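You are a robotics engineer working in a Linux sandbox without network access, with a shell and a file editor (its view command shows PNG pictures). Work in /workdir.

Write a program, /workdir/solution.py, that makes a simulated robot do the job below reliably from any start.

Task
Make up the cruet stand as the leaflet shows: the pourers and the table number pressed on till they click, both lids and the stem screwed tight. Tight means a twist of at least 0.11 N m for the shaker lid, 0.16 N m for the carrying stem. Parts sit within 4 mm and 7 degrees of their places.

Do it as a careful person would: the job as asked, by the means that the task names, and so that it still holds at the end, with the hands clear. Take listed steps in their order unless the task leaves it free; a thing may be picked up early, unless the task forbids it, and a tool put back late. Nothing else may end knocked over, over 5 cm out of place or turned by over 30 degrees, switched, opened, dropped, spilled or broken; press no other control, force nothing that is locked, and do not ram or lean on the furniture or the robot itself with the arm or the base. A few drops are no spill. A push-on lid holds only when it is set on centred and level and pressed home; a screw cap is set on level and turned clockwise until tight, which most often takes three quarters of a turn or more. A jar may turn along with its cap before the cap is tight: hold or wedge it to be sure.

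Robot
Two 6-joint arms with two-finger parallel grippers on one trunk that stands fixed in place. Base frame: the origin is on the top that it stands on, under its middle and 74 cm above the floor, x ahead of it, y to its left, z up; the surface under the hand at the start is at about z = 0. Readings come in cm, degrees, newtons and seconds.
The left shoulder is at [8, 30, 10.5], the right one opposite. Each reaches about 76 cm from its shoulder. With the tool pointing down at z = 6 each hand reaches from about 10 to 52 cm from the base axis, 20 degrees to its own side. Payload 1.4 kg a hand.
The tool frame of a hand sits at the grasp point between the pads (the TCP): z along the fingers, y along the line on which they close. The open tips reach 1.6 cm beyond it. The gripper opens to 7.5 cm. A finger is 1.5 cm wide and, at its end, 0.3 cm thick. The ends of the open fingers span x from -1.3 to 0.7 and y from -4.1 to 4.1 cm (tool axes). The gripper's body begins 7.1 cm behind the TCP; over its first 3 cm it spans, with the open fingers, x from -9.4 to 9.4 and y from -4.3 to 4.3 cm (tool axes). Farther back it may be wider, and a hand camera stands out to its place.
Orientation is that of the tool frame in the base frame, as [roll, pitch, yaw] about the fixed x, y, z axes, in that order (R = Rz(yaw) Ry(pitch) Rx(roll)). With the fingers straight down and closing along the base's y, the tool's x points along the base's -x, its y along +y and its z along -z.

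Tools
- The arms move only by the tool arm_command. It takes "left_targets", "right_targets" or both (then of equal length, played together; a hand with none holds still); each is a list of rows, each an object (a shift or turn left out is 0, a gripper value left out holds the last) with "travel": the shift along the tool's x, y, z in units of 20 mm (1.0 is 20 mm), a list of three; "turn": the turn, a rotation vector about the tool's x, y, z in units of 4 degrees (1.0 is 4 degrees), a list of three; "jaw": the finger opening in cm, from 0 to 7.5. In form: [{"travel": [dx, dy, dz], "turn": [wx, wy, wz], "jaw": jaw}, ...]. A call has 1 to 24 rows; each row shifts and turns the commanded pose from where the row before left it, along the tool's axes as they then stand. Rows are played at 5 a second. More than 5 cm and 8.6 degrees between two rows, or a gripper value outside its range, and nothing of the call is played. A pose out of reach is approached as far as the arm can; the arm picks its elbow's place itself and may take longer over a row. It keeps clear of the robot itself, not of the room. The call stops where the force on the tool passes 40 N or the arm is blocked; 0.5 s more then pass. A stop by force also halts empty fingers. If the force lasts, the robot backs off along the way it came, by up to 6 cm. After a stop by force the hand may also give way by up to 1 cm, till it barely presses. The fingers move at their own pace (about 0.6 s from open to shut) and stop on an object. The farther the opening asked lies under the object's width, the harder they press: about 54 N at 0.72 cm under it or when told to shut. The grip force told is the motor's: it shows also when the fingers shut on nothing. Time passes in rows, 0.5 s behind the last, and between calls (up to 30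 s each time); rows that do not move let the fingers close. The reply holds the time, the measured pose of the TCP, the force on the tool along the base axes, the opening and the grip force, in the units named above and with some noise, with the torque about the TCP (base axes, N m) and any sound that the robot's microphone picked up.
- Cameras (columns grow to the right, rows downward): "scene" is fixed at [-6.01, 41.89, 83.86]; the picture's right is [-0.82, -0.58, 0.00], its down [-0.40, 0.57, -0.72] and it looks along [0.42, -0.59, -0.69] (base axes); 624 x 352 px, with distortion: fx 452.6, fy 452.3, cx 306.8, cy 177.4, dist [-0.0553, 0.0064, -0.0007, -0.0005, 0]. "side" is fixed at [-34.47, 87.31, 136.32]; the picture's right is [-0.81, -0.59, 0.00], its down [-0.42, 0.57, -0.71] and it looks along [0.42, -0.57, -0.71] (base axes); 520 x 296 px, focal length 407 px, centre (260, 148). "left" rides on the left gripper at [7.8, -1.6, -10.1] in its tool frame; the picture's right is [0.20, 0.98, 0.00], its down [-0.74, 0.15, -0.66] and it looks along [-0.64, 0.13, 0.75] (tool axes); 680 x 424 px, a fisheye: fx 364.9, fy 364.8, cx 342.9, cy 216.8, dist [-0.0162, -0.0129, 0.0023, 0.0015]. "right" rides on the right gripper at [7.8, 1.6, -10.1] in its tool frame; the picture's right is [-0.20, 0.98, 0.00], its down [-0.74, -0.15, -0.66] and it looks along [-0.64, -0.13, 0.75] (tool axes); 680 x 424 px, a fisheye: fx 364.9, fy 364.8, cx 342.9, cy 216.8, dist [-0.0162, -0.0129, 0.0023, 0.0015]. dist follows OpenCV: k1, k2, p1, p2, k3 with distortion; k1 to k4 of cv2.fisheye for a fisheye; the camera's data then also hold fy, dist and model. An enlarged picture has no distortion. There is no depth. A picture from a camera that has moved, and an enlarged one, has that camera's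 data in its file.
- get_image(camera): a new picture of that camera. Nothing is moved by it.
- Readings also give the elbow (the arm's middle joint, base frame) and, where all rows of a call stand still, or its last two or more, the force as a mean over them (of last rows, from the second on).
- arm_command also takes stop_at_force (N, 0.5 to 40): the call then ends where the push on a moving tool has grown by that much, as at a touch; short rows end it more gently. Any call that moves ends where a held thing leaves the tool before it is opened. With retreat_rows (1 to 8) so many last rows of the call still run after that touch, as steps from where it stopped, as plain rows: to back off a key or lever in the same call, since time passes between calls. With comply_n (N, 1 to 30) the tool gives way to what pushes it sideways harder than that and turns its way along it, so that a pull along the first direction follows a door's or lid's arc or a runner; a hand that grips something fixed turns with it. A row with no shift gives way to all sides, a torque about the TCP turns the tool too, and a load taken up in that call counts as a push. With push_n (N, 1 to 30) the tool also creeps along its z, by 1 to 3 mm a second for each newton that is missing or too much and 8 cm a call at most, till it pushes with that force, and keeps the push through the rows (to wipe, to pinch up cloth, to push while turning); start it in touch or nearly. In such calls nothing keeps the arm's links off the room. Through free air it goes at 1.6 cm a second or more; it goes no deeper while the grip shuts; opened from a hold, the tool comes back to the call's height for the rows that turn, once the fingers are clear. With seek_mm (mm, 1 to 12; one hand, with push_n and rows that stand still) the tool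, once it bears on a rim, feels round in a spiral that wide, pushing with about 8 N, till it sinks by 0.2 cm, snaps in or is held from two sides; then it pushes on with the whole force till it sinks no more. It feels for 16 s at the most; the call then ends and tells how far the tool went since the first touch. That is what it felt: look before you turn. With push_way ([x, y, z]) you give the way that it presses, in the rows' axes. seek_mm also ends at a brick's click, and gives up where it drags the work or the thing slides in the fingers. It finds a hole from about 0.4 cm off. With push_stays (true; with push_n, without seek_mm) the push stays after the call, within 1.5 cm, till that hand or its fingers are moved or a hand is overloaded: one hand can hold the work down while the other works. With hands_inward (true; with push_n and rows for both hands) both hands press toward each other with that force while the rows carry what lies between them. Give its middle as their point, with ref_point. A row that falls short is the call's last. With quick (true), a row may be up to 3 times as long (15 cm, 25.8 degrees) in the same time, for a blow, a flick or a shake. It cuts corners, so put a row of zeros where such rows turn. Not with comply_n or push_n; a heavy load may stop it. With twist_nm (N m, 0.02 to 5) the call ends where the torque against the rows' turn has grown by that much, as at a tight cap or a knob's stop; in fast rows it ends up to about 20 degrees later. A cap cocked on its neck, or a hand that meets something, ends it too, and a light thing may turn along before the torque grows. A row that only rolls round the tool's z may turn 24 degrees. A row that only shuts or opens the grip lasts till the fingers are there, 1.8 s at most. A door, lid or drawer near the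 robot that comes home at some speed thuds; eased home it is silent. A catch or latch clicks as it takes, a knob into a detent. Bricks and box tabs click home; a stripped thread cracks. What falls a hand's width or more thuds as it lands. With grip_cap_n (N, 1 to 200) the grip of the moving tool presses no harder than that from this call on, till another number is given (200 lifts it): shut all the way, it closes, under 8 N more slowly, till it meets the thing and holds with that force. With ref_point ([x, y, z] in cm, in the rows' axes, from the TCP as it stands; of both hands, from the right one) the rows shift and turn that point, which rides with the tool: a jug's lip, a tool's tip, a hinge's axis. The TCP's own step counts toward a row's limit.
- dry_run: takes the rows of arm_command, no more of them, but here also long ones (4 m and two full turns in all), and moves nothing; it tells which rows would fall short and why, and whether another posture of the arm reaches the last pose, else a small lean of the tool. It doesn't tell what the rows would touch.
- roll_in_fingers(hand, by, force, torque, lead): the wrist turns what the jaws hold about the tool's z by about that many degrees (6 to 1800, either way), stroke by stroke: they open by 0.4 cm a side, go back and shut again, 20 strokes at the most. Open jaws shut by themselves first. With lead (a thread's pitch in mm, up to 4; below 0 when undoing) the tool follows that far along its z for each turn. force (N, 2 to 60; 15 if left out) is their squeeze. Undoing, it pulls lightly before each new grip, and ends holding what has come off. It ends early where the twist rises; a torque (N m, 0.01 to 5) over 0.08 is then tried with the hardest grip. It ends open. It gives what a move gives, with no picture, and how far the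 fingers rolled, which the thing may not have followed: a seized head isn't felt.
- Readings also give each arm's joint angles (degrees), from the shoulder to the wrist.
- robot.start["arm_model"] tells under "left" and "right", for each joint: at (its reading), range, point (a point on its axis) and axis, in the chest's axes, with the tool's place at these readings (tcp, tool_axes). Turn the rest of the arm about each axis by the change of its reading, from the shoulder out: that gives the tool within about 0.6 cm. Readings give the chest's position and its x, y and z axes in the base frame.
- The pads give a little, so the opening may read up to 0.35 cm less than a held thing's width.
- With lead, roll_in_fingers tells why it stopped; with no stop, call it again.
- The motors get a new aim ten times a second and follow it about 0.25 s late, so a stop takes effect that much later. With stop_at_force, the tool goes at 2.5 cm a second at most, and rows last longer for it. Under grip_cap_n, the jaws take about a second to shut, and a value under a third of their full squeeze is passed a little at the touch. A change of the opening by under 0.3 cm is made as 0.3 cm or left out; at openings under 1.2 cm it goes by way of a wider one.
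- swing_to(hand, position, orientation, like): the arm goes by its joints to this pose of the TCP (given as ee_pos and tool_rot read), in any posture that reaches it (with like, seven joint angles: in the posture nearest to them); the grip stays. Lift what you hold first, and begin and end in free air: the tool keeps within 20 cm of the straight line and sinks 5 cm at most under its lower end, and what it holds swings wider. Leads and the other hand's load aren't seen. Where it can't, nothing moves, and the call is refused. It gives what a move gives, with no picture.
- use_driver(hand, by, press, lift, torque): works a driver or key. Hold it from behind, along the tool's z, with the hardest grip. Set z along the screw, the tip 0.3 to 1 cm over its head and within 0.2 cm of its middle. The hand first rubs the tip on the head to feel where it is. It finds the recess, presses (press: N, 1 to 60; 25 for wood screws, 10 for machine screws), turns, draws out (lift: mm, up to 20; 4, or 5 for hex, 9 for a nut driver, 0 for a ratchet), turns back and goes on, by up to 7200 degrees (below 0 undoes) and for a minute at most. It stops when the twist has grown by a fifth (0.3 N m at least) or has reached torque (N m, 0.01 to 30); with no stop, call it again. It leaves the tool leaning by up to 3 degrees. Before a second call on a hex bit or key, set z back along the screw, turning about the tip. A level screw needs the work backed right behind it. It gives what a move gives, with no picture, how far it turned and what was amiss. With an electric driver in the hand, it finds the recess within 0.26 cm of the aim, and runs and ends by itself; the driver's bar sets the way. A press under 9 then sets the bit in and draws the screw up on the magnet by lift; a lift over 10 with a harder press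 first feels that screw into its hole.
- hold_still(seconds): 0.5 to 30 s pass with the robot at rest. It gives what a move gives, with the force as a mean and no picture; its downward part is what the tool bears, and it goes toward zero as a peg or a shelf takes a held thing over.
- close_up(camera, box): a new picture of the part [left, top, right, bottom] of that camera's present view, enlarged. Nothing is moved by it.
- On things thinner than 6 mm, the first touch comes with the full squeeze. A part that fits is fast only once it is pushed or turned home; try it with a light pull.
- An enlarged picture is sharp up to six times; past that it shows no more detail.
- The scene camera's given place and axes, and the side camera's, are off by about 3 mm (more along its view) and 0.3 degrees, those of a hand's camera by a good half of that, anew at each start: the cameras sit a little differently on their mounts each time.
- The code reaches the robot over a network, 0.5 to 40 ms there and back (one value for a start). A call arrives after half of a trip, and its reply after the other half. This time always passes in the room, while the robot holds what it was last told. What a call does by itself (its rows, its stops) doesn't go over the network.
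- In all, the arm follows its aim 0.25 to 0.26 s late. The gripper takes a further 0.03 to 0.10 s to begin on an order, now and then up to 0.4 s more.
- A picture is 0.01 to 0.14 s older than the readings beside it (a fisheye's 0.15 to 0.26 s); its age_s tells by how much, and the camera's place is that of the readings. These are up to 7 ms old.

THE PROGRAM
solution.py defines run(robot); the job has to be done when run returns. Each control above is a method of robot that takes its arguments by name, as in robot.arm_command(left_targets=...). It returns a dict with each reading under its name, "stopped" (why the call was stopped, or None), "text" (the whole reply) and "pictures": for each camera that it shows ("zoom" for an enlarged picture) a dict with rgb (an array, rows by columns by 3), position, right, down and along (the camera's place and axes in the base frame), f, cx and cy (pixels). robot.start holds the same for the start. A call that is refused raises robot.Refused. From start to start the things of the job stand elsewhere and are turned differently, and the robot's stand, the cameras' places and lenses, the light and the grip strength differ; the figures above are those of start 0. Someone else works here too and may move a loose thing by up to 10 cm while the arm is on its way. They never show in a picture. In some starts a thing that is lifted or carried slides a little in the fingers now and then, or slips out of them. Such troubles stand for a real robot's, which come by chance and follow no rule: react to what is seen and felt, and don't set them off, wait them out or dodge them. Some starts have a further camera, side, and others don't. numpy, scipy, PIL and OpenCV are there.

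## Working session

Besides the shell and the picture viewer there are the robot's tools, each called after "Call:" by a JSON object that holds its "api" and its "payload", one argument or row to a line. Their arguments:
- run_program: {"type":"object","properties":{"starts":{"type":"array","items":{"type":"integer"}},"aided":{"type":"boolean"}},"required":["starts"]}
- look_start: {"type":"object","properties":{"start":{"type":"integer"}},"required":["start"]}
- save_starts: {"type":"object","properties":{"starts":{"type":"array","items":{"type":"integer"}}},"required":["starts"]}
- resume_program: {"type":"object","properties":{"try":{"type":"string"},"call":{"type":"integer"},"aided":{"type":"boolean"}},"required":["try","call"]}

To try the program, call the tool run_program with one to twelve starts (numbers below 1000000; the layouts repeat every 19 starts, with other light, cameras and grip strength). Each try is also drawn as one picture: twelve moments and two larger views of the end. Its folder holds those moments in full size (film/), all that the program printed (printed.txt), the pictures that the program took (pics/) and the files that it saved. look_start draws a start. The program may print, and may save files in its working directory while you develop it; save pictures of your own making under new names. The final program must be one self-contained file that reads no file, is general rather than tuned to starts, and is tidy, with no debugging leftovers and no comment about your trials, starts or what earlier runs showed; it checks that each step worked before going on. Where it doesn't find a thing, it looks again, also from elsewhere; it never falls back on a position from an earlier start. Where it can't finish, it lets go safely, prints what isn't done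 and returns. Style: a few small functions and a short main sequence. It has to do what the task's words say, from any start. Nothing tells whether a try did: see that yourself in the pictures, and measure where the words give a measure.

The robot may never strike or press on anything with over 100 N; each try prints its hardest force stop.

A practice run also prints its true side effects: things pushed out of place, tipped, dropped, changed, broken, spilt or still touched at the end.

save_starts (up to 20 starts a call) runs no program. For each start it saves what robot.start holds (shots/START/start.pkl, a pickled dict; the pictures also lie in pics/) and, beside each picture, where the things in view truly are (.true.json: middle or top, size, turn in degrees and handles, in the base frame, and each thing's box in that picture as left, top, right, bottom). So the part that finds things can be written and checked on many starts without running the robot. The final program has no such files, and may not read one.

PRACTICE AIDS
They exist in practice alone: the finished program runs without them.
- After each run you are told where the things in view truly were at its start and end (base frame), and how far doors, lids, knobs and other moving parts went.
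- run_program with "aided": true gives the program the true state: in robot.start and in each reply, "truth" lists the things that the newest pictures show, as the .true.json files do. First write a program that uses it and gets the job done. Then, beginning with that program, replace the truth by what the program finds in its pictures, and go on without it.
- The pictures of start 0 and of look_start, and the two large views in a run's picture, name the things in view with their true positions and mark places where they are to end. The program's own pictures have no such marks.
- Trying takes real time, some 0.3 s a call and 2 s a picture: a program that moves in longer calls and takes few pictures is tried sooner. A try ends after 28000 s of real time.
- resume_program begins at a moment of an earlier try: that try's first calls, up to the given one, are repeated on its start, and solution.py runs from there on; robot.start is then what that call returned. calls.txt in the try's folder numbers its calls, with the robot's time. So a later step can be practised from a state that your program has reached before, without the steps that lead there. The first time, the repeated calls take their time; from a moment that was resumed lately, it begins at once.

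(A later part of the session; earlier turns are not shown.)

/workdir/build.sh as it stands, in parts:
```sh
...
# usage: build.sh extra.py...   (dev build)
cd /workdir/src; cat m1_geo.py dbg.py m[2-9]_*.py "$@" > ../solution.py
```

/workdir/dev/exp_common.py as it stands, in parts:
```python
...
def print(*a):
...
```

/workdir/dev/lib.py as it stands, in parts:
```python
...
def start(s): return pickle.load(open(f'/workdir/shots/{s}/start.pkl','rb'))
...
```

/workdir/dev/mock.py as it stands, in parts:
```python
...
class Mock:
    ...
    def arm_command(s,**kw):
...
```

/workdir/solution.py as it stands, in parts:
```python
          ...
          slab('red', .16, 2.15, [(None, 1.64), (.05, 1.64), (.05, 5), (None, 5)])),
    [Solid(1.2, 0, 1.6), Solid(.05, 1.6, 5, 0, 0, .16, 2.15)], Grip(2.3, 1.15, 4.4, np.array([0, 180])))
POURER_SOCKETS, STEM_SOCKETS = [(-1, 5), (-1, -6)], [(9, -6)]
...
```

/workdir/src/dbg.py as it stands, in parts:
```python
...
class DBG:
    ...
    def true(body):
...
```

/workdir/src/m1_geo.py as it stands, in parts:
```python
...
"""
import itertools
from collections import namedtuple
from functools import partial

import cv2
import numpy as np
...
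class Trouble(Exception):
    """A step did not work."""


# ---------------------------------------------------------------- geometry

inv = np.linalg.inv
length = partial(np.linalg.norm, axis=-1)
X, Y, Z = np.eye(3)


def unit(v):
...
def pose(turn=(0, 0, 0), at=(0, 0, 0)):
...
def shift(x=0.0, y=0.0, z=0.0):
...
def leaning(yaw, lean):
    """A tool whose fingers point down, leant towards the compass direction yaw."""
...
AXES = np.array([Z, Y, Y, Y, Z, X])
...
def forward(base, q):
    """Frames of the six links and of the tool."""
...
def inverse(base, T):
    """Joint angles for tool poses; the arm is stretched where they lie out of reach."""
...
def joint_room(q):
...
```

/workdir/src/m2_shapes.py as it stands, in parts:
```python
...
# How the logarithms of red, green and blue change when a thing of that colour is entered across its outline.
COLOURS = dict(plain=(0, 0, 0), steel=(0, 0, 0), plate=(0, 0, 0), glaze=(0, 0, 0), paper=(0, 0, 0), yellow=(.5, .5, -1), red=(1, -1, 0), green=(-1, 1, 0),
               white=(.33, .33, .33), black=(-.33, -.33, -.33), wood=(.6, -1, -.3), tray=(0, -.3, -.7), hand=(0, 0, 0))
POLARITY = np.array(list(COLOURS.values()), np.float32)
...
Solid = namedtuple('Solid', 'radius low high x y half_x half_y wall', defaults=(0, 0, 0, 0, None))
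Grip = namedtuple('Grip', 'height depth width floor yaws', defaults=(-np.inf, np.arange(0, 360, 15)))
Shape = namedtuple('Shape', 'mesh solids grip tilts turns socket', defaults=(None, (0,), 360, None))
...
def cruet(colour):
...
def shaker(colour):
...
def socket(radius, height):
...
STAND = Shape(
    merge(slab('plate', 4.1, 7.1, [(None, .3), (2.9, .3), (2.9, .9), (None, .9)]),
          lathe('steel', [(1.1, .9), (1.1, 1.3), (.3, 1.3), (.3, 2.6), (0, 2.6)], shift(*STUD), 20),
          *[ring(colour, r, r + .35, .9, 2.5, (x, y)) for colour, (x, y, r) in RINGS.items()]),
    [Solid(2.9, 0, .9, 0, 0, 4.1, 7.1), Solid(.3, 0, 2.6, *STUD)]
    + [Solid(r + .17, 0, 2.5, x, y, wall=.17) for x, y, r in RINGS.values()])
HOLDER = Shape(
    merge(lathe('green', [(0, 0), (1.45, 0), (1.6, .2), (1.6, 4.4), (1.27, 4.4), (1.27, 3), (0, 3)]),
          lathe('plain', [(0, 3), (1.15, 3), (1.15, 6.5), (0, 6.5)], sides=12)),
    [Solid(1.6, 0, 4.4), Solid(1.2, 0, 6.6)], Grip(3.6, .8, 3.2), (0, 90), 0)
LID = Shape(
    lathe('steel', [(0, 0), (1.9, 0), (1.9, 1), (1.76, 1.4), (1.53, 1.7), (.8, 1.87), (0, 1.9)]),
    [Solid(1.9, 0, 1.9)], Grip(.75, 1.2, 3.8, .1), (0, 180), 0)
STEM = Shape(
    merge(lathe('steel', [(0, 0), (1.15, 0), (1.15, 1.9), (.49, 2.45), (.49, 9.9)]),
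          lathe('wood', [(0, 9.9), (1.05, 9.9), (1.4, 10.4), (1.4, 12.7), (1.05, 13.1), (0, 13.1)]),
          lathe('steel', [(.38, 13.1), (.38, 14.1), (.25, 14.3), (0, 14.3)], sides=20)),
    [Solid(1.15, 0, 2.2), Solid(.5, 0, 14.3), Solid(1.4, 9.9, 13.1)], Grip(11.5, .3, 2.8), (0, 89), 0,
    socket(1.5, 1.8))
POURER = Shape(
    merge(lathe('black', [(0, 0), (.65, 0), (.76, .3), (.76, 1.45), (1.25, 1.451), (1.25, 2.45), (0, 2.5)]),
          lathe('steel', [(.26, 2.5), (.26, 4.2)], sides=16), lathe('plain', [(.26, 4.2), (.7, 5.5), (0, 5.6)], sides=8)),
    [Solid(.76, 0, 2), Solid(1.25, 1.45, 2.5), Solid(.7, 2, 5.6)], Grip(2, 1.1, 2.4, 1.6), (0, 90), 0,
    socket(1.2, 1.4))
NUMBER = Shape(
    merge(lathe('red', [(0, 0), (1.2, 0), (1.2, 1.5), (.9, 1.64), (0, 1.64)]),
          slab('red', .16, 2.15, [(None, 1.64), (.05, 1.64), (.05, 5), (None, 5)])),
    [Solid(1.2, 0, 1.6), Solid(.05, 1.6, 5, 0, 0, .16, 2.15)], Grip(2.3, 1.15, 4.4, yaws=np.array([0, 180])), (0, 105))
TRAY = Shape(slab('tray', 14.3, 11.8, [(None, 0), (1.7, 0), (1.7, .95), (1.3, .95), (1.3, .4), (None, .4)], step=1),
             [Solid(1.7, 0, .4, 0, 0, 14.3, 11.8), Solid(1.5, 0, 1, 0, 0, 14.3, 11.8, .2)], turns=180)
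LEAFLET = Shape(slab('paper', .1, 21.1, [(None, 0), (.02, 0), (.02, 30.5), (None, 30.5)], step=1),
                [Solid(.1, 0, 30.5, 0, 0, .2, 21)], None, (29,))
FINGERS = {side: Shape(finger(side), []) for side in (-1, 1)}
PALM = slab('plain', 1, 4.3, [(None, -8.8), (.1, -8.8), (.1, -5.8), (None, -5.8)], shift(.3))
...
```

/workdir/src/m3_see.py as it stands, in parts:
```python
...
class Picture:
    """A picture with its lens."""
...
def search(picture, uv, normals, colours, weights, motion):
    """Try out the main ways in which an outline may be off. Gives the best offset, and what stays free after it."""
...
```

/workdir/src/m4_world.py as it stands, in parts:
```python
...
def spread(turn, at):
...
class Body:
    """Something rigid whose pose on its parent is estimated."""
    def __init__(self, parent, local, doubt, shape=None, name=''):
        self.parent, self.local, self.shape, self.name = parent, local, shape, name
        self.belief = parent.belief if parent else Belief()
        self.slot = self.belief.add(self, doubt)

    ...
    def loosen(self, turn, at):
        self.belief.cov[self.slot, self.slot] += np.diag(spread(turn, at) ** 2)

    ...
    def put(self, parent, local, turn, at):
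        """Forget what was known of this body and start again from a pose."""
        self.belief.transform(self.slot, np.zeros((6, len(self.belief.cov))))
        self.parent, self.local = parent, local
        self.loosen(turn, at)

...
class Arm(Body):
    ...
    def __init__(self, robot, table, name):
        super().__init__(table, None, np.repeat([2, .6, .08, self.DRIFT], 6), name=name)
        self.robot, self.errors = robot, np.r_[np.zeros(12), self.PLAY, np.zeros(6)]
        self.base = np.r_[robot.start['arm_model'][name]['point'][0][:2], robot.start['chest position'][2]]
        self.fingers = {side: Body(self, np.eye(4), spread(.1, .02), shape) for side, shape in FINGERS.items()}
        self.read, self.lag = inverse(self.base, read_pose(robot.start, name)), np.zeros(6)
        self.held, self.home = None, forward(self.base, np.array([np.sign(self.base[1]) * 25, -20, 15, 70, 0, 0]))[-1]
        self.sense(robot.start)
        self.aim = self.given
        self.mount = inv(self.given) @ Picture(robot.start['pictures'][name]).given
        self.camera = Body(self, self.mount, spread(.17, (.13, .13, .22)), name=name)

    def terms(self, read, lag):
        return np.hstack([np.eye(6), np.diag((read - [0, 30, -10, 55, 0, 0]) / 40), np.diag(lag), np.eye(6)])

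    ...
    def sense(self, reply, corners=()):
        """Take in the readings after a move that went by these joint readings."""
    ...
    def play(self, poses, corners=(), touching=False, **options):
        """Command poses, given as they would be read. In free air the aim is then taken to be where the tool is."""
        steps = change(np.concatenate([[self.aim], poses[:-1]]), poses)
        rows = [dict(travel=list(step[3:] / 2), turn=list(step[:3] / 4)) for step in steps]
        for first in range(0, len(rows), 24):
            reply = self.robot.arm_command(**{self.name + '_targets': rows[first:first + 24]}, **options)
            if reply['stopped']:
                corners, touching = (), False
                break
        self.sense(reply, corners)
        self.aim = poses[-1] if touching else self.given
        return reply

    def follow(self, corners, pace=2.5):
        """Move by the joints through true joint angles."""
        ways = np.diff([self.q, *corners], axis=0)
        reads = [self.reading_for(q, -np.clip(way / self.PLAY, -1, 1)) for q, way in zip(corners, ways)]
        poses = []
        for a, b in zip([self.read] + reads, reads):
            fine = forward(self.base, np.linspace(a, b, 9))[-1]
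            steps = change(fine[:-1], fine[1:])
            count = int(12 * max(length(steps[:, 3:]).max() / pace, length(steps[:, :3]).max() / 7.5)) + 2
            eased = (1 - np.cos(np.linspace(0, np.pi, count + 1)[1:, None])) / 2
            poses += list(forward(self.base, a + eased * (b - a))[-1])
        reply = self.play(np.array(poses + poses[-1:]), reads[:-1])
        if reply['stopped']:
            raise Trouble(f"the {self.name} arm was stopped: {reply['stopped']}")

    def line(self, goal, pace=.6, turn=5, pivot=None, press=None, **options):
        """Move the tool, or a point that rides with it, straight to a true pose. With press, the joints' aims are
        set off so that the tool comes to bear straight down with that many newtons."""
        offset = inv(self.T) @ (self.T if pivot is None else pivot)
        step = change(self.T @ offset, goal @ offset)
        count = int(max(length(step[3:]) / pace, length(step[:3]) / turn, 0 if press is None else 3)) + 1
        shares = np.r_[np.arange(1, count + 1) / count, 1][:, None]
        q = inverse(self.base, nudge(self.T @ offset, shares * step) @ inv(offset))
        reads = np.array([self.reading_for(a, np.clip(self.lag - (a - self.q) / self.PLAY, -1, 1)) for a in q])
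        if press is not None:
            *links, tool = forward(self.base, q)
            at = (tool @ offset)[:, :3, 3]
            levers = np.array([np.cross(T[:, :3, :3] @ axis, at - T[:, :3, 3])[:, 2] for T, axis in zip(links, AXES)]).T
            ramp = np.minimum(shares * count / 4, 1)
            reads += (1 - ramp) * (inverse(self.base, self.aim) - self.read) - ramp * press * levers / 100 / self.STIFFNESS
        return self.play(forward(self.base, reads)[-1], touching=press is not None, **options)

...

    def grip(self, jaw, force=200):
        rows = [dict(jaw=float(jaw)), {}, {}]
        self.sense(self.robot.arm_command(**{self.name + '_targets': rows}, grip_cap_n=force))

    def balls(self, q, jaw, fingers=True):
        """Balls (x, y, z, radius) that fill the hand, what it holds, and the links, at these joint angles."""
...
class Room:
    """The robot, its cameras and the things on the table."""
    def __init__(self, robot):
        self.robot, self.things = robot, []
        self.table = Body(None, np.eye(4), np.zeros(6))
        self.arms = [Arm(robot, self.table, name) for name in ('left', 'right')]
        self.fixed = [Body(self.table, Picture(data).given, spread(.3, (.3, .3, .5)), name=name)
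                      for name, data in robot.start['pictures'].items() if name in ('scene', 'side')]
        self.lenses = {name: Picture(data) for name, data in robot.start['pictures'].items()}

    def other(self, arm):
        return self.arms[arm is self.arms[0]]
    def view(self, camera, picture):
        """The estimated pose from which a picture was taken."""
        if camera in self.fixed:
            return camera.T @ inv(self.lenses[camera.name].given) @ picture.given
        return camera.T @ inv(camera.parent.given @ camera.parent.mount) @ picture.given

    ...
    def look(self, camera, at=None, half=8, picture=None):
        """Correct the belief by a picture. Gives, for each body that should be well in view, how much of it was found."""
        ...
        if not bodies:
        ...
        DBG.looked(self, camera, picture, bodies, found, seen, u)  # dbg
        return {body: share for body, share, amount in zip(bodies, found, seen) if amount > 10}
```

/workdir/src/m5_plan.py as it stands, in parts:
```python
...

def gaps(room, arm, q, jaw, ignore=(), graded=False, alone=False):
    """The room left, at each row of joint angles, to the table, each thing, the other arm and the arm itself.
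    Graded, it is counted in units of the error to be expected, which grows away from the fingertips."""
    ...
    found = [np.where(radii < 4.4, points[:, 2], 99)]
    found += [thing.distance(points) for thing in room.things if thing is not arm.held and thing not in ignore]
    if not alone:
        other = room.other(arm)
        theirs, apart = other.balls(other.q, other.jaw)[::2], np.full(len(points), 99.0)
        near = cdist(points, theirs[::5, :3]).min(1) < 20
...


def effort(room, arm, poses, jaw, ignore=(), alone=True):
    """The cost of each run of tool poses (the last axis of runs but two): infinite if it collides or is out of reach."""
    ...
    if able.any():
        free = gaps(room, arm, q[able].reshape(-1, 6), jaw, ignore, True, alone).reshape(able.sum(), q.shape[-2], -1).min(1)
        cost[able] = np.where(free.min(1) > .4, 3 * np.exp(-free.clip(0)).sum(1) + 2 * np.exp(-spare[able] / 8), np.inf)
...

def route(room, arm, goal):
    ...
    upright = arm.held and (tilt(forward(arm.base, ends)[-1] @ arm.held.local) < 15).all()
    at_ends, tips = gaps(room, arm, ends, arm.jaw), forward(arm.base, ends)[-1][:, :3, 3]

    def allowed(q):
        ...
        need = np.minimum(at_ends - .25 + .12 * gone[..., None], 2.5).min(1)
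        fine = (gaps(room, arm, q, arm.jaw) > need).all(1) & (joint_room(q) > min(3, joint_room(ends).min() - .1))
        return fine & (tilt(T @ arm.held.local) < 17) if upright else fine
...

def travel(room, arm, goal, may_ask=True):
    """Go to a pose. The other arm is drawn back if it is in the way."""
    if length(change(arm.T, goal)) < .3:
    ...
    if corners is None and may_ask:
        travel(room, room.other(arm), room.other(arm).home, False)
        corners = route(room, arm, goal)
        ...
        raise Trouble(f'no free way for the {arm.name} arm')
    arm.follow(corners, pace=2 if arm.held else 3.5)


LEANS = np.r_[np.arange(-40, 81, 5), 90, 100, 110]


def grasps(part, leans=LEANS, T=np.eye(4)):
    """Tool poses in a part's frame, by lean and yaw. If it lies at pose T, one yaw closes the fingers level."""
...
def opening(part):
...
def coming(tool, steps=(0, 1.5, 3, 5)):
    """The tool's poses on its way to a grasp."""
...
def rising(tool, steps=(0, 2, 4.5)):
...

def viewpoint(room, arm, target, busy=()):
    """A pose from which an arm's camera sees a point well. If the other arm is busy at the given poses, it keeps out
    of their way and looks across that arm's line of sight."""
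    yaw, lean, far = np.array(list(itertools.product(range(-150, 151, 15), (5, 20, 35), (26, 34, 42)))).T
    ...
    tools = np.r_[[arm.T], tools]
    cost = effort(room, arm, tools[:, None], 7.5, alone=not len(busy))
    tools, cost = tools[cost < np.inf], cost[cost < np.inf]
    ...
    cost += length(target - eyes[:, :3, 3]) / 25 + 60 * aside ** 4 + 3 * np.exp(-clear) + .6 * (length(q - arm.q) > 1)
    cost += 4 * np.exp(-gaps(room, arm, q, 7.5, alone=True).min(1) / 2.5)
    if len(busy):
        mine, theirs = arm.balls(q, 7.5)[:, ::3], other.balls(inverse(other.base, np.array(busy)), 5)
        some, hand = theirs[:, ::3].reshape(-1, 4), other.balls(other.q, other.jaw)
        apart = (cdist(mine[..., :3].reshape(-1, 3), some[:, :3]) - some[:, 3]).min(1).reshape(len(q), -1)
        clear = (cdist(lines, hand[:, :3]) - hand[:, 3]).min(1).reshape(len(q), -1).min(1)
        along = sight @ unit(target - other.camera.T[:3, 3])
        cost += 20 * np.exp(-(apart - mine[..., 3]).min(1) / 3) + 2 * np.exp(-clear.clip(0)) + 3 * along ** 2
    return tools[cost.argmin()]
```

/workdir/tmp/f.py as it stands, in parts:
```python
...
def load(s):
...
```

```bash
cd /workdir; grep -h "heard\|out of reach" runs/013_start*/log.txt | cut -c1-420 | head -6; grep -h "pushed\|down\|done" runs/013_start4/log.txt | cut -c1-200 | head -20; tail -5 runs/013_start8/printed.txt; ls runs/013_start8 | head -30 | tr '\n' ' '; python - <<'E'
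import json,glob
for t in json.load(open('/workdir/shots/0/pics/000_scene.true.json'))['things']: print({k:v for k,v in t.items() if k!='box'})
E
```

```text
[70|109]   call r {} pos [40.57, -16.79, 12.9] F [-1.4, 0.3, 13.4] M [0.17, -0.3, -0.01] {'heard': 'snap'}
[149|232]   call r {} pos [40.42, -28.86, 12.73] F [0.2, 0.4, 15.3] M [0.09, 0.14, -0.02] {'heard': 'snap'}
[98|154]   call r {'twist_nm': 0.25} pos [32.88, -17.03, 6.86] F [1.7, 0.9, 22.8] M [0.15, -0.31, 0.08] {'right hand out of reach, approached as far as the arm can': "row 1 (row 1: the arm would meet the robot's body; short by 0.2 cm and 4.0 degrees)"}
[99|154]   call r {'twist_nm': 0.25} pos [32.89, -17.06, 6.86] F [0.6, 0.2, 23.2] M [0.15, -0.28, 0.07] {'right hand out of reach, approached as far as the arm can': "row 1 (row 1: the arm would meet the robot's body; short by 0.7 cm and 3.0 degrees)"}
[31|47]   ## down [-0.3, 1.1, 1.8] [0.02, 0.04, -0.05] z 7.27 lag -0.1 [41.0, -16.4, 7.5] -75 1 | [38.0, -22.5, 1.3] -90 0 |
[37|52]   ## done [41.1, -16.4, 6.2] -76 0 | [38.0, -22.5, 1.3] -90 0 |
[66|103]   ## down [0.8, 0.6, 2.8] [-0.02, -0.02, 0.0] z 13.32 lag 0.0 [41.2, -16.3, 13.2] -69 2 | [41.1, -16.3, 6.2] -76 1 |
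[67|104]   ## pushed 4 [0.2, -0.1, 2.9] [0.02, -0.06, 0.03] z 13.24 lag 0.1 [41.1, -16.4, 13.2] -69 2 | [41.1, -16.4, 6.2] -76 0 |
[68|106]   ## pushed 8 [0.0, 1.2, 8.3] [0.03, -0.05, 0.01] z 13.15 lag -0.0 [41.1, -16.4, 13.1] -69 1 | [41.1, -16.4, 6.2] -76 0 |
[69|108]   ## pushed 12 [-1.3, 0.5, 11.1] [0.0, -0.07, 0.0] z 13.09 lag -0.0 [41.1, -16.4, 13.1] -69 1 | [41.1, -16.4, 6.2] -76 0 |
[70|109]   ## pushed 16 [-1.4, 0.3, 13.4] [0.17, -0.3, -0.01] z 12.90 lag 0.2 [41.1, -16.3, 13.0] -69 1 | [41.1, -16.4, 6.2] -76 0 |
[71|111]   ## pushed 20 [0.1, 0.9, 17.9] [0.04, -0.18, -0.01] z 12.82 lag -0.0 [41.1, -16.4, 13.0] -69 0 | [41.1, -16.4, 6.2] -76 0 |
[72|112]   ## pushed 24 [0.0, 0.6, 20.2] [-0.08, -0.23, -0.04] z 12.27 lag 0.1 [41.1, -16.4, 13.0] -69 0 | [41.1, -16.4, 6.2] -76 0 |
[73|114]   ## pushed 28 [1.2, 1.0, 27.1] [-0.2, -0.1, -0.02] z 12.18 lag -0.1 [41.0, -16.4, 13.0] -69 0 | [41.1, -16.4, 6.2] -76 0 |
[74|115]   ## pushed 32 [0.1, 1.4, 31.3] [-0.25, -0.14, -0.03] z 12.11 lag 0.0 [41.0, -16.4, 13.0] -69 0 | [41.1, -16.4, 6.2] -76 0 |
[75|117]   ## pushed 36 [3.8, 1.0, 36.9] [-0.16, -0.13, -0.04] z 12.06 lag -0.2 [41.0, -16.4, 13.0] -69 0 | [41.1, -16.4, 6.2] -76 0 |
[81|122]   ## done [41.1, -16.4, 13.0] -69 0 | [41.1, -16.4, 6.2] -76 0 |
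[108|167]   ## down [0.4, 0.5, -0.7] [0.05, -0.02, -0.01] z 6.04 lag 0.1 [41.1, -28.7, 6.2] 45 1 | [38.0, -22.5, 1.3] -90 0 |
[114|172]   ## done [41.1, -28.8, 6.2] 45 0 | [38.0, -22.5, 1.3] -90 0 |
[145|226]   ## down [1.8, 0.4, 4.0] [0.04, 0.01, 0.04] z 13.00 lag 0.2 [41.1, -28.8, 13.2] -107 1 | [41.1, -28.8, 6.2] 45 0 |
[146|228]   ## pushed 4 [-0.9, 0.2, 2.7] [0.02, -0.06, 0.03] z 12.99 lag 0.2 [41.1, -28.8, 13.2] -107 1 | [41.1, -28.8, 6.2] 45 0 |
[147|229]   ## pushed 8 [-2.9, 1.1, 6.0] [0.05, -0.09, -0.05] z 12.90 lag 0.1 [41.1, -28.8, 13.1] -107 2 | [41.1, -28.8, 6.2] 45 0 |
[148|231]   ## pushed 12 [-0.4, -0.4, 11.0] [-0.01, 0.0, 0.0] z 12.83 lag 0.1 [41.0, -28.8, 13.1] -107 2 | [41.1, -28.8, 6.2] 45 0 |
[149|232]   ## pushed 16 [0.2, 0.4, 15.3] [0.09, 0.14, -0.02] z 12.73 lag 0.1 [40.9, -28.7, 13.1] -107 1 | [41.0, -28.7, 6.2] 45 1 |
    return self._answer()
           ~~~~~~~~~~~~^^
Refused: row 1 steps farther than a row can; nothing moved
calls.txt film film.png log.txt pics printed.txt solution.py v001_scene.jpg v002_side.jpg v003_left.jpg v004_right.jpg v005_right.jpg v006_right.jpg v007_right.jpg v008_left.jpg v009_right.jpg v010_left.jpg v011_scene.jpg v012_right.jpg v013_left.jpg v014_scene.jpg v015_right.jpg v016_left.jpg v017_scene.jpg v018_right.jpg v019_right.jpg v020_right.jpg v021_left.jpg v022_right.jpg v023_left.jpg {'name': 'cruet stand base', 'centre': [38.0, -22.5, 1.3], 'size': [20.0, 14.0, 2.6], 'yaw': -90.0, 'tilt': 0, 'foot_top_z': [0.0, 2.6]}
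{'name': 'small oil cruet', 'centre': [46.3, 10.1, 5.7], 'size': [4.8, 4.8, 10.6], 'yaw': -88.0, 'tilt': 0, 'foot_top_z': [0.4, 11.0]}
{'name': 'small vinegar cruet', 'centre': [46.7, -0.9, 5.7], 'size': [4.8, 4.8, 10.6], 'yaw': -88.0, 'tilt': 0, 'foot_top_z': [0.4, 11.0]}
{'name': 'glazed salt shaker', 'centre': [37.0, -40.7, 3.4], 'size': [3.8, 3.8, 6.0], 'yaw': -134.0, 'tilt': 0, 'foot_top_z': [0.4, 6.4]}
{'name': 'glazed pepper shaker', 'centre': [37.5, -51.0, 3.4], 'size': [3.8, 3.8, 6.0], 'yaw': -90.0, 'tilt': 0, 'foot_top_z': [0.4, 6.4]}
{'name': 'toothpick holder', 'centre': [27.5, 4.0, 3.7], 'size': [3.2, 3.2, 6.6], 'yaw': -88.0, 'tilt': 0, 'foot_top_z': [0.4, 7.0]}
{'name': 'cruet pourer', 'centre': [36.3, 9.8, 3.3], 'size': [2.5, 2.5, 5.6], 'yaw': -88.0, 'tilt': 0, 'foot_top_z': [0.5, 6.1]}
{'name': 'cruet pourer', 'centre': [46.2, -7.2, 1.7], 'size': [2.5, 2.5, 5.6], 'yaw': 49.0, 'tilt': 90, 'foot_top_z': [0.4, 2.9]}
{'name': 'shaker lid', 'centre': [28.5, -43.0, 1.4], 'size': [3.8, 3.8, 1.9], 'yaw': -90.0, 'tilt': 0, 'foot_top_z': [0.4, 2.3]}
{'name': 'shaker lid', 'centre': [28.5, -51.0, 1.4], 'size': [3.8, 3.8, 1.9], 'yaw': -90.0, 'tilt': 0, 'foot_top_z': [0.4, 2.3]}
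{'name': 'carrying stem', 'centre': [47.0, -56.0, 7.6], 'size': [2.8, 2.8, 14.3], 'yaw': -90.0, 'tilt': 0, 'foot_top_z': [0.4, 14.7]}
{'name': 'table number', 'centre': [43.3, -43.3, 1.3], 'size': [4.4, 2.4, 5.0], 'yaw': 104.0, 'tilt': 105, 'foot_top_z': [-0.5, 3.1]}
{'name': 'cruet tray', 'centre': [38.0, -50.0, 1.1], 'size': [27.0, 32.0, 2.2], 'yaw': -90.0, 'tilt': 0, 'foot_top_z': [0.0, 2.2]}
{'name': 'cruet tray', 'centre': [37.5, 4.8, 0.9], 'size': [27.0, 32.0, 1.8], 'yaw': -88.0, 'tilt': 0, 'foot_top_z': [0.0, 1.8]}
{'name': 'spray arm tray', 'centre': [30.0, 20.5, -24.4], 'size': [27.0, 32.0, 1.2], 'yaw': -90.0, 'tilt': 0, 'foot_top_z': [-25.0, -23.8]}
```

```bash
cd /workdir; grep -h "PLAN\|turned\|pushed\|open\|out of" runs/013_start8/log.txt | cut -c1-190 | tail -32; tail -4 runs/013_start8/calls.txt | cut -c1-300
```

```text
[0|0] PLAN salt 0.6844662901206078 right 20 -23.00000000000002 29.907970143662077
[27|39] PLAN first lid 6.321527643831751 right 40 14.999999999999998 68.86383378199179
[60|81]   ## pushed 5 [0.1, 0.2, 5.6] [0.05, 0.05, 0.02] z 8.07 lag -0.3 [34.3, -16.4, 7.2] -36 0 | [34.3, -16.4, 3.9] 30 0 |
[61|83]   ## turned [0.0, -0.5, 5.2] [0.06, 0.03, 0.03] z 7.98 lag -0.0 [34.2, -16.4, 7.2] -76 1 | [34.2, -16.4, 3.9] 28 0 |
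[62|85]   ## turned [-0.5, -0.8, 5.2] [0.05, 0.0, 0.04] z 7.91 lag 0.7 [34.2, -16.4, 7.2] -116 0 | [34.2, -16.4, 3.9] 27 0 |
[63|87]   ## turned [-1.1, -1.3, 5.0] [0.01, -0.06, -0.01] z 7.93 lag -0.2 [34.3, -16.4, 7.2] -156 0 | [34.2, -16.4, 3.9] 27 0 |
[65|90]   ## open [-0.3, -0.3, -0.4] [0.03, 0.0, 0.03] z 7.98 lag 0.2 [34.2, -16.4, 7.2] -156 0 | [34.2, -16.4, 3.9] 27 0 |
[69|98]   ## pushed 15 [-2.6, 1.7, 12.3] [0.03, -0.21, 0.02] z 7.75 lag -2.3 [34.2, -16.4, 7.2] -157 0 | [34.2, -16.4, 3.9] 25 0 |
[70|100]   ## turned [1.1, 1.1, 12.0] [0.04, -0.11, 0.05] z 7.52 lag -1.4 [34.2, -16.4, 7.1] 163 0 | [34.2, -16.4, 3.9] 25 0 |
[71|102]   ## turned [1.8, -1.3, 14.4] [-0.06, -0.13, 0.07] z 7.51 lag 0.9 [34.2, -16.4, 7.1] 124 0 | [34.2, -16.4, 3.9] 25 0 |
[72|104]   ## turned [0.7, -0.9, 14.6] [-0.16, 0.03, 0.04] z 7.59 lag -1.2 [34.1, -16.4, 7.1] 85 1 | [34.2, -16.4, 3.9] 24 0 |
[74|107]   ## open [0.0, 1.7, 1.7] [-0.09, -0.02, 0.01] z 7.74 lag -0.1 [34.2, -16.4, 7.1] 85 0 | [34.2, -16.4, 3.9] 24 0 |
[78|115]   ## pushed 25 [-0.9, 1.7, 19.4] [0.17, -0.18, -0.07] z 7.20 lag -2.1 [34.2, -16.4, 7.1] 85 0 | [34.2, -16.4, 3.9] 24 0 |
[79|117]   ## turned [1.6, 1.4, 19.8] [0.13, -0.22, 0.03] z 6.94 lag -1.0 [34.2, -16.4, 7.0] 45 0 | [34.2, -16.4, 3.9] 24 0 |
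[80|119]   ## turned [-0.9, -0.6, 21.3] [0.06, -0.34, 0.01] z 6.88 lag 1.3 [34.2, -16.4, 7.0] 5 0 | [34.2, -16.4, 3.9] 24 0 |
[81|121]   ## turned [-1.7, -0.7, 25.1] [-0.23, -0.19, 0.0] z 7.07 lag -1.0 [34.2, -16.4, 7.0] -35 0 | [34.2, -16.4, 3.9] 23 0 |
[83|124]   ## open [-1.0, -0.4, -0.3] [-0.04, 0.01, 0.0] z 7.69 lag -0.0 [34.2, -16.4, 7.0] -35 0 | [34.2, -16.4, 3.9] 23 0 |
[87|132]   ## pushed 25 [-1.0, 2.8, 20.4] [0.14, -0.18, -0.05] z 7.17 lag -2.4 [34.3, -16.3, 7.0] -29 0 | [34.3, -16.3, 3.9] 29 0 |
[88|135]   ## turned [-0.4, -0.1, 22.6] [0.11, -0.28, 0.02] z 6.88 lag -1.5 [34.3, -16.3, 7.0] -70 0 | [34.3, -16.3, 3.9] 29 0 |
[89|137]   ## turned [-0.8, -0.6, 24.1] [-0.1, -0.3, -0.01] z 6.83 lag 0.7 [34.3, -16.3, 6.9] -111 0 | [34.3, -16.3, 3.9] 28 0 |
[90|139]   ## turned [-0.5, 0.7, 26.3] [-0.23, -0.09, 0.01] z 6.91 lag -1.8 [34.3, -16.3, 6.9] -149 0 | [34.3, -16.3, 3.9] 28 0 |
[92|142]   ## open [-0.1, -0.3, 0.4] [-0.05, -0.04, 0.02] z 7.59 lag -0.1 [34.3, -16.3, 6.9] -149 0 | [34.3, -16.3, 3.9] 28 0 |
[96|150]   ## pushed 25 [-1.1, 1.5, 21.8] [0.17, -0.12, 0.0] z 7.16 lag -2.1 [34.3, -16.3, 6.9] -146 0 | [34.3, -16.3, 3.9] 31 0 |
[97|153]   ## turned [2.0, 0.2, 21.9] [0.12, -0.18, 0.07] z 6.86 lag -1.1 [34.3, -16.3, 6.9] 176 0 | [34.3, -16.3, 3.9] 31 0 |
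[98|154]   call r {'twist_nm': 0.25} pos [32.88, -17.03, 6.86] F [1.7, 0.9, 22.8] M [0.15, -0.31, 0.08] {'right hand out of reach, approached as far as the arm can': "row 1 (row 1: the arm w
[98|154]   ## turned [1.7, 0.9, 22.8] [0.15, -0.31, 0.08] z 6.86 lag -35.6 [34.3, -16.3, 6.9] 175 0 | [34.3, -16.3, 3.9] 31 0 |
[99|154]   call r {'twist_nm': 0.25} pos [32.89, -17.06, 6.86] F [0.6, 0.2, 23.2] M [0.15, -0.28, 0.07] {'right hand out of reach, approached as far as the arm can': "row 1 (row 1: the arm w
[99|154]   ## turned [0.6, 0.2, 23.2] [0.15, -0.28, 0.07] z 6.86 lag -37.3 [34.3, -16.3, 6.9] 175 0 | [34.3, -16.3, 3.9] 31 0 |
96 149.9 s arm_command
97 152.8 s arm_command
98 153.5 s arm_command
99 154.2 s arm_command
```

```bash
cd /workdir/tmp; cat > g.py <<'E'
import pickle
for m in('m1_geo','dbg','m2_shapes','m3_see','m4_world','m5_plan'): exec(open(f'/workdir/src/{m}.py').read())
class R: pass
r=R(); r.start=pickle.load(open('/workdir/shots/8/start.pkl','rb')); room=Room(r); arm=room.arms[1]
for lean in 20,30,40,50:
  T=shift(34.3,-16.3,6.8)@leaning(27,lean)@shift(-.15,0,-1.2); q=inverse(arm.base,T)
  *links,tool=forward(arm.base,q); at=np.array([34.3,-16.3,6])
  lev=np.array([np.cross(T[:3,:3]@a,at-T[:3,3])[2] for T,a in zip(links,AXES)])
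  for F in 0,15,25,35:
    a=q-F*lev/100/arm.STIFFNESS; A=forward(arm.base,a)[-1]
    print(lean,F,a,gaps(room,arm,a[None],4)[0,[0,-1]],A[:3,3],(A@arm.mount)[:3,3])
E
python g.py
```

```text
20 0 [25.76  0.73 24.12 45.15  0.42 -1.17] [ 6.3  10.73] [ 34.06 -16.42   7.98] [ 23.71 -19.9   14.8 ]
20 15 [25.76  3.89 27.25 48.89  0.39 -1.17] [3.23 8.5 ] [ 30.93 -17.94   4.89] [ 21.79 -20.83  13.49]
20 25 [25.76  6.   29.33 51.39  0.37 -1.17] [1.64 7.06] [ 28.69 -19.03   3.26] [ 20.51 -21.45  12.9 ]
20 35 [25.76  8.11 31.42 53.88  0.35 -1.17] [0.34 5.65] [ 26.37 -20.16   1.96] [ 19.25 -22.06  12.52]
30 0 [25.61 -8.27 35.14 33.14  0.69 -1.2 ] [6.25 9.69] [ 33.88 -16.51   7.91] [ 22.62 -20.46  12.75]
30 15 [25.61 -5.11 38.71 40.59  0.6  -1.2 ] [2.25 6.02] [ 29.13 -18.82   3.93] [ 19.26 -22.08  11.53]
30 25 [25.61 -3.   41.09 45.56  0.54 -1.2 ] [0.48 3.78] [ 25.71 -20.48   2.12] [ 17.09 -23.13  11.31]
30 35 [25.61 -0.89 43.47 50.53  0.48 -1.2 ] [-0.62  1.82] [ 22.2  -22.18   1.  ] [ 15.05 -24.12  11.53]
40 0 [ 25.43 -16.71  46.    20.72   1.01  -1.2 ] [6.22 8.57] [ 33.72 -16.6    7.82] [ 21.87 -20.84  10.53]
40 15 [ 25.43 -13.55  49.98  31.66   0.86  -1.2 ] [0.83 3.44] [ 27.58 -19.56   2.53] [ 17.05 -23.15   8.99]
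40 25 [ 25.43 -11.44  52.63  38.95   0.77  -1.2 ] [-1.33  0.2 ] [ 23.04 -21.75   0.35] [ 13.93 -24.65   8.97]
40 35 [25.43 -9.33 55.28 46.25  0.67 -1.2 ] [-2.33 -2.67] [ 18.37 -24.    -0.71] [ 11.07 -26.02   9.7 ]
50 0 [ 25.23 -24.27  56.72   7.56   1.36  -1.14] [6.18 8.3 ] [ 33.57 -16.67   7.69] [ 21.47 -21.05   8.19]
50 15 [ 25.23 -21.1   61.05  21.65   1.18  -1.14] [-0.9   2.42] [ 26.42 -20.1    0.79] [ 15.29 -23.98   5.97]
50 25 [ 25.23 -19.    63.93  31.05   1.05  -1.14] [-3.65 -1.34] [ 20.87 -22.75  -1.95] [ 11.23 -25.91   5.97]
50 35 [ 25.23 -16.89  66.82  40.44   0.93  -1.14] [-4.72 -4.56] [ 15.09 -25.51  -3.1 ] [  7.51 -27.68   7.07]
```

```bash
cd /workdir; cp -r src dev/src_v1; python - <<'E'
import re
def sub(f,*pairs):
    s=open('src/'+f).read()
    for a,b in zip(pairs[::2],pairs[1::2]):
        assert s.count(a)==1,(f,a,s.count(a)); s=s.replace(a,b)
    open('src/'+f,'w').write(s)
sub('m1_geo.py',"import itertools\nfrom collections import namedtuple\n","import itertools\nimport re\nfrom collections import namedtuple\nfrom copy import copy\n",
'''    """A step did not work."""
''','''    """A step did not work."""


class Missing(Trouble):
    """A thing is not where it was thought to be."""

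    def __init__(self, thing):
        super().__init__(f'the {thing.name} is not where it was')
        thing.misses = 9
''')
sub('m2_shapes.py',
"""COLOURS = dict(plain=(0, 0, 0), steel=(0, 0, 0), plate=(0, 0, 0), glaze=(0, 0, 0), paper=(0, 0, 0), yellow=(.5, .5, -1), red=(1, -1, 0), green=(-1, 1, 0),
               white=(.33, .33, .33), black=(-.33, -.33, -.33), wood=(.6, -1, -.3), tray=(0, -.3, -.7), hand=(0, 0, 0))""",
"""# Zeros stand for a change either way. Plain things only hide others.
COLOURS = dict(dict.fromkeys(['plain', 'steel', 'plate', 'glaze', 'paper', 'hand'], (0, 0, 0)),
               yellow=(.5, .5, -1), red=(1, -1, 0), green=(-1, 1, 0), white=(.33, .33, .33), black=(-.33, -.33, -.33),
               wood=(.6, -1, -.3), tray=(0, -.3, -.7))""",
"'height depth width floor yaws', defaults=(-np.inf, np.arange(0, 360, 15)))","'height depth width yaws', defaults=[np.arange(0, 360, 15)])",
"Grip(.75, 1.2, 3.8, .1), (0, 180), 0)","Grip(.85, 1.2, 3.8), (0, 180), 0)",
"Grip(2, 1.1, 2.4, 1.6), (0, 90), 0,\n    socket(1.2, 1.4))","Grip(2.2, 1.1, 2.5), (0, 90), 0,\n    socket(1.2, 1.3))",
"Grip(2.3, 1.15, 4.4, yaws=np.array([0, 180]))","Grip(2.3, 1.15, 4.4, np.array([0, 180]))",
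"(1.7, .95), (1.3, .95), (1.3, .4), (None, .4)], step=1)","(1.7, .95), (.5, .4), (None, .4)], step=1)",
"None, (29,))","None, (29,), 50)",
"FINGERS = {side","""KINDS = {'stand': STAND, 'first tray': TRAY, 'second tray': TRAY, 'leaflet': LEAFLET, 'oil cruet': cruet('yellow'),
         'vinegar cruet': cruet('red'), 'toothpick holder': HOLDER, 'table number': NUMBER,
         'pepper shaker': shaker('black'), 'stem': STEM, 'first pourer': POURER, 'second pourer': POURER,
         'salt shaker': shaker('glaze'), 'first lid': LID, 'second lid': LID}
FINGERS = {side""")
sub('m4_world.py',
"self.parent, self.local, self.shape, self.name = parent, local, shape, name","self.parent, self.local, self.shape, self.name, self.misses = parent, local, shape, name, 0",
'''        self.belief.cov[self.slot, self.slot] += np.diag(spread(turn, at) ** 2)''',
'''        """Allow for an unknown turn and shift of that size, given in the room's axes."""
        axes = np.kron(np.eye(2), self.T[:3, :3])
        self.belief.cov[self.slot, self.slot] += axes.T * spread(turn, at) ** 2 @ axes''',
"self.parent, self.local = parent, local\n        self.loosen","self.parent, self.local, self.misses = parent, local, 0\n        self.loosen",
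"self.held, self.home = None, forward(self.base, np.array([np.sign(self.base[1]) * 25, -20, 15, 70, 0, 0]))[-1]",
"self.held, self.heard, self.side = None, '', np.sign(self.base[1])\n        self.home = self.lookout(25 * self.side)",
'''    def terms(self, read, lag):''','''    def lookout(self, towards):
        """A high pose from which the hand's camera sees the table in that direction."""
        return forward(self.base, np.array([towards, -10, 3, 84, 0, 0]))[-1]

    def terms(self, read, lag):''',
'''        """Command poses, given as they would be read. In free air the aim is then taken to be where the tool is."""''',
'''        """Command poses, given as they would be read, and tell why the move ended early, if it did.
        In free air the aim is then taken to be where the tool is."""''',
'''            if reply['stopped']:
                corners, touching = (), False
                break
        self.sense(reply, corners)
        self.aim = poses[-1] if touching else self.given
        return reply
''','''            self.heard += reply.get('heard') or ''
            short = re.search(r'out of reach.*?row (\\d+)', reply['text'])
            if stopped := reply['stopped'] or short and 'out of reach':
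                poses, corners = poses[:first + int(short[1])] if short else poses, ()
                break
        self.sense(reply, corners)
        self.aim = poses[-1] if touching and not reply['stopped'] else self.given
        if self.held and self.jaw < self.held.shape.grip.width - 1:
            part, self.held = self.held, None
            part.put(self.parent, shift(*part.T[:2, 3]), 0, 0)
            raise Missing(part)
        return stopped
''',
'''        reply = self.play(np.array(poses + poses[-1:]), reads[:-1])
        if reply['stopped']:
            raise Trouble(f"the {self.name} arm was stopped: {reply['stopped']}")
''','''        if stopped := self.play(np.array(poses + poses[-1:]), reads[:-1]):
            raise Trouble(f'the {self.name} arm was stopped: {stopped}')

    def pressing(self, q, at):
        """How far the joints' aims must be set off, per newton, for the tool to bear straight down on a point."""
        levers = [np.cross(T[..., :3, :3] @ axis, at - T[..., :3, 3])[..., 2] for T, axis in zip(forward(self.base, q), AXES)]
        return -np.stack(levers, -1) / 100 / self.STIFFNESS
''',
'''        """Move the tool, or a point that rides with it, straight to a true pose. With press, the joints' aims are
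        set off so that the tool comes to bear straight down with that many newtons."""''',
'''        """Move the tool, or a pivot that rides with it, straight to a true pose. With press, it is in touch with
        something and comes to bear straight down with that many newtons."""''',
'''            *links, tool = forward(self.base, q)
            at = (tool @ offset)[:, :3, 3]
            levers = np.array([np.cross(T[:, :3, :3] @ axis, at - T[:, :3, 3])[:, 2] for T, axis in zip(links, AXES)]).T
            ramp = np.minimum(shares * count / 4, 1)
            reads += (1 - ramp) * (inverse(self.base, self.aim) - self.read) - ramp * press * levers / 100 / self.STIFFNESS
''','''            ramp, at = np.minimum(shares * count / 4, 1), (forward(self.base, q)[-1] @ offset)[:, :3, 3]
            reads += (1 - ramp) * (inverse(self.base, self.aim) - self.read) + ramp * press * self.pressing(q, at)
''',
'''    def grip(self, jaw, force=200):
        rows = [dict(jaw=float(jaw)), {}, {}]
        self.sense(self.robot.arm_command(**{self.name + '_targets': rows}, grip_cap_n=force))
''','''    def grip(self, jaw):
        self.sense(self.robot.arm_command(**{self.name + '_targets': [dict(jaw=float(min(jaw, 7.5))), {}, {}]}))
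''',
'''        self.fixed = [Body(self.table, Picture(data).given, spread(.3, (.3, .3, .5)), name=name)
                      for name, data in robot.start['pictures'].items() if name in ('scene', 'side')]
        self.lenses = {name: Picture(data) for name, data in robot.start['pictures'].items()}
''','''        self.lenses = {name: Picture(data) for name, data in robot.start['pictures'].items()}
        self.scene = Body(self.table, self.lenses['scene'].given, spread(.3, (.3, .3, .5)), name='scene')
''',
"        if camera in self.fixed:\n","        if camera is self.scene:\n",
'''        return {body: share for body, share, amount in zip(bodies, found, seen) if amount > 10}''',
'''        for body, share, amount in zip(bodies, found, seen):
            if amount > 20:
                body.misses = (body.misses + 1) * (share < .15)
        return {body: share for body, share, amount in zip(bodies, found, seen) if amount > 10}''')
sub('m5_plan.py',
'''def gaps(room, arm, q, jaw, ignore=(), graded=False, alone=False):
    """The room left, at each row of joint angles, to the table, each thing, the other arm and the arm itself.''',
'''def gaps(arm, q, jaw, things, other=None, graded=False):
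    """The room left, at each row of joint angles, to the table, each thing, another arm and the arm itself.''',
"for thing in room.things if thing is not arm.held and thing not in ignore]\n    if not alone:\n        other = room.other(arm)\n","for thing in things if thing is not arm.held]\n    if other:\n",
'''def effort(room, arm, poses, jaw, ignore=(), alone=True):''','''def effort(arm, poses, jaw, things, other=None):''',
"gaps(room, arm, q[able].reshape(-1, 6), jaw, ignore, True, alone)","gaps(arm, q[able].reshape(-1, 6), jaw, things, other, True)",
"    at_ends, tips = gaps(room, arm, ends, arm.jaw), forward(arm.base, ends)[-1][:, :3, 3]","    clearance = partial(gaps, arm, jaw=arm.jaw, things=room.things, other=room.other(arm))\n    at_ends, tips = clearance(ends), forward(arm.base, ends)[-1][:, :3, 3]",
"(gaps(room, arm, q, arm.jaw) > need)","(clearance(q) > need)",
'''def travel(room, arm, goal, may_ask=True):
    """Go to a pose. The other arm is drawn back if it is in the way."""''','''def travel(room, arm, goal, short=0, may_ask=True):
    """Go to a pose, or stop so many cm short of it. The other arm is drawn back if it is in the way."""''',
"room.other(arm).home, False)","room.other(arm).home, may_ask=False)",
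'''    arm.follow(corners, pace=2 if arm.held else 3.5)
''','''    if short:
        legs = np.linspace([arm.q, *corners[:-1]], corners, 30, axis=1)
        far = np.argwhere(length(forward(arm.base, legs)[-1][..., :3, 3] - goal[:3, 3]) > short)
        corners = [*corners[:far[-1, 0]], legs[tuple(far[-1])]] if len(far) else []
    if len(corners):
        arm.follow(corners, pace=2 if arm.held else 3.5)
''',
"LEANS = np.r_[np.arange(-40, 81, 5), 90, 100, 110]\n\n\ndef grasps(part, leans=LEANS, T=np.eye(4)):","def grasps(part, leans, T=np.eye(4)):",
"effort(room, arm, tools[:, None], 7.5, alone=not len(busy))","effort(arm, tools[:, None], 7.5, room.things, room.other(arm))",
"gaps(room, arm, q, 7.5, alone=True)","gaps(arm, q, 7.5, room.things)",
'''def viewpoint(room, arm, target, busy=()):
    """A pose from which an arm's camera sees a point well. If the other arm is busy at the given poses, it keeps out
    of their way and looks across that arm's line of sight."""''',
'''def viewpoint(room, arm, target, busy):
    """A pose from which an arm's camera sees a point well, across the other arm's line of sight and out of the way
    of the poses at which that arm is busy."""''',
'''    if len(busy):
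        mine, theirs = arm.balls(q, 7.5)[:, ::3], other.balls(inverse(other.base, np.array(busy)), 5)
        some, hand = theirs[:, ::3].reshape(-1, 4), other.balls(other.q, other.jaw)
        apart = (cdist(mine[..., :3].reshape(-1, 3), some[:, :3]) - some[:, 3]).min(1).reshape(len(q), -1)
        clear = (cdist(lines, hand[:, :3]) - hand[:, 3]).min(1).reshape(len(q), -1).min(1)
        along = sight @ unit(target - other.camera.T[:3, 3])
        cost += 20 * np.exp(-(apart - mine[..., 3]).min(1) / 3) + 2 * np.exp(-clear.clip(0)) + 3 * along ** 2
''','''    mine, theirs = arm.balls(q, 7.5)[:, ::3], other.balls(inverse(other.base, np.array([*busy, other.T])), other.jaw)
    some, hand = theirs[:, ::3].reshape(-1, 4), theirs[0]
    apart = (cdist(mine[..., :3].reshape(-1, 3), some[:, :3]) - some[:, 3]).min(1).reshape(len(q), -1)
    clear = (cdist(lines, hand[:, :3]) - hand[:, 3]).min(1).reshape(len(q), -1).min(1)
    along = sight @ unit(target - (busy[0] @ other.mount)[:3, 3])
    cost += 20 * np.exp(-(apart - mine[..., 3]).min(1) / 3) + 2 * np.exp(-clear.clip(0)) + 3 * along ** 2
''')
open('src/m5_plan.py','a').write('''Seat = namedtuple('Seat', 'on local depth press twist', defaults=(0, 0, 0))
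Plan = namedtuple('Plan', 'cost arm lean pick place sweep seat')
LEANS = np.arange(-150, 151, 5)


def seat_pose(seat, height=0.0):
    return shift(z=height) @ seat.on.T @ seat.local


def holds(room, arm, part, seat, leans):
    """For each lean, the cost of taking or leaving a part at a seat, the tool's pose, and the stroke to screw with."""
    T, ghost, jaw = seat_pose(seat), copy(part), opening(part)
    ghost.parent, ghost.local = None, T
    tools, others = T @ grasps(part, leans, T), [thing for thing in room.things if thing is not part]
    cost = effort(arm, coming(tools), jaw, others + [ghost]) + effort(arm, rising(tools), jaw, others)
    sweeps = np.zeros(cost.shape)
    if seat.press:
        work = effort(arm, tools[..., None, :, :], jaw, others)
        q = inverse(arm.base, tools[work < np.inf])
        offset = seat.press * arm.pressing(q, T[:3, 3])
        if len(q):
            able = (joint_room(q + offset) > 2) & (gaps(arm, q + offset, jaw, [])[:, -1] > 1.5)
            work[work < np.inf] += np.where(able, length(offset) / 10, np.inf)
        steps = np.arange(11 if seat.twist else 1)[:, None, None]
        runs = np.cumsum([np.roll(work, n, 1) for n in steps.flat], 0) / (steps + 1) + bool(seat.twist) * 20 / (steps + .01)
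        cost, sweeps = cost + runs.min(0), 15 * runs.argmin(0)
    best = np.arange(len(leans)), cost.argmin(1)
    return cost[best], tools[best], sweeps[best]


def carry(room, part, start, end, leans=LEANS):
    """The best hand and grasp to take a part from one seat to another."""
    plans = []
    for arm in room.arms:
        first, picks, _ = holds(room, arm, part, start, leans)
        able = first < np.inf
        if able.any():
            second, places, sweeps = holds(room, arm, part, end, leans[able])
            plans += [Plan(cost + abs(abs(lean) - 20) / 60, arm, lean, *rest, end)
                      for cost, lean, *rest in zip(first[able] + second, leans[able], picks[able], places, sweeps)]
    return min(plans, key=score, default=Plan(np.inf, *[None] * 6))


def score(candidate):
    return candidate[0]
''')
E
grep -n "text" runs/013_start8/printed.txt | head -3; grep -n "score" src/m6_find.py
```

```text
58:    """The best score and pose of a resting thing on a square grid."""
70:            scores = match(scenes, shape.mesh, poses, .7 * step)
71:            best.append((scores.max(), poses[scores.argmax()]))
72:    return max(best, key=score)
75:def score(guess):
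85:    """The best score and pose close to a pose."""
94:        scores = match(scenes, shape.mesh, poses, .2 + .5 * step * scale, True)
95:        T = poses[scores.argmax()]
96:    return scores.max(), T
105:    guesses = sorted([scan(room, scenes, shape, tilts, centre, half, 90 if shape.grip else 0) for centre in tiles], key=score)
107:    guesses = [polish(scenes, shape, T) for _, T in sorted(guesses, key=score)[-6:]]
108:    DBG.best = sorted(guesses, key=score)[::-1]  # dbg
109:    return max(guesses, key=score)
```

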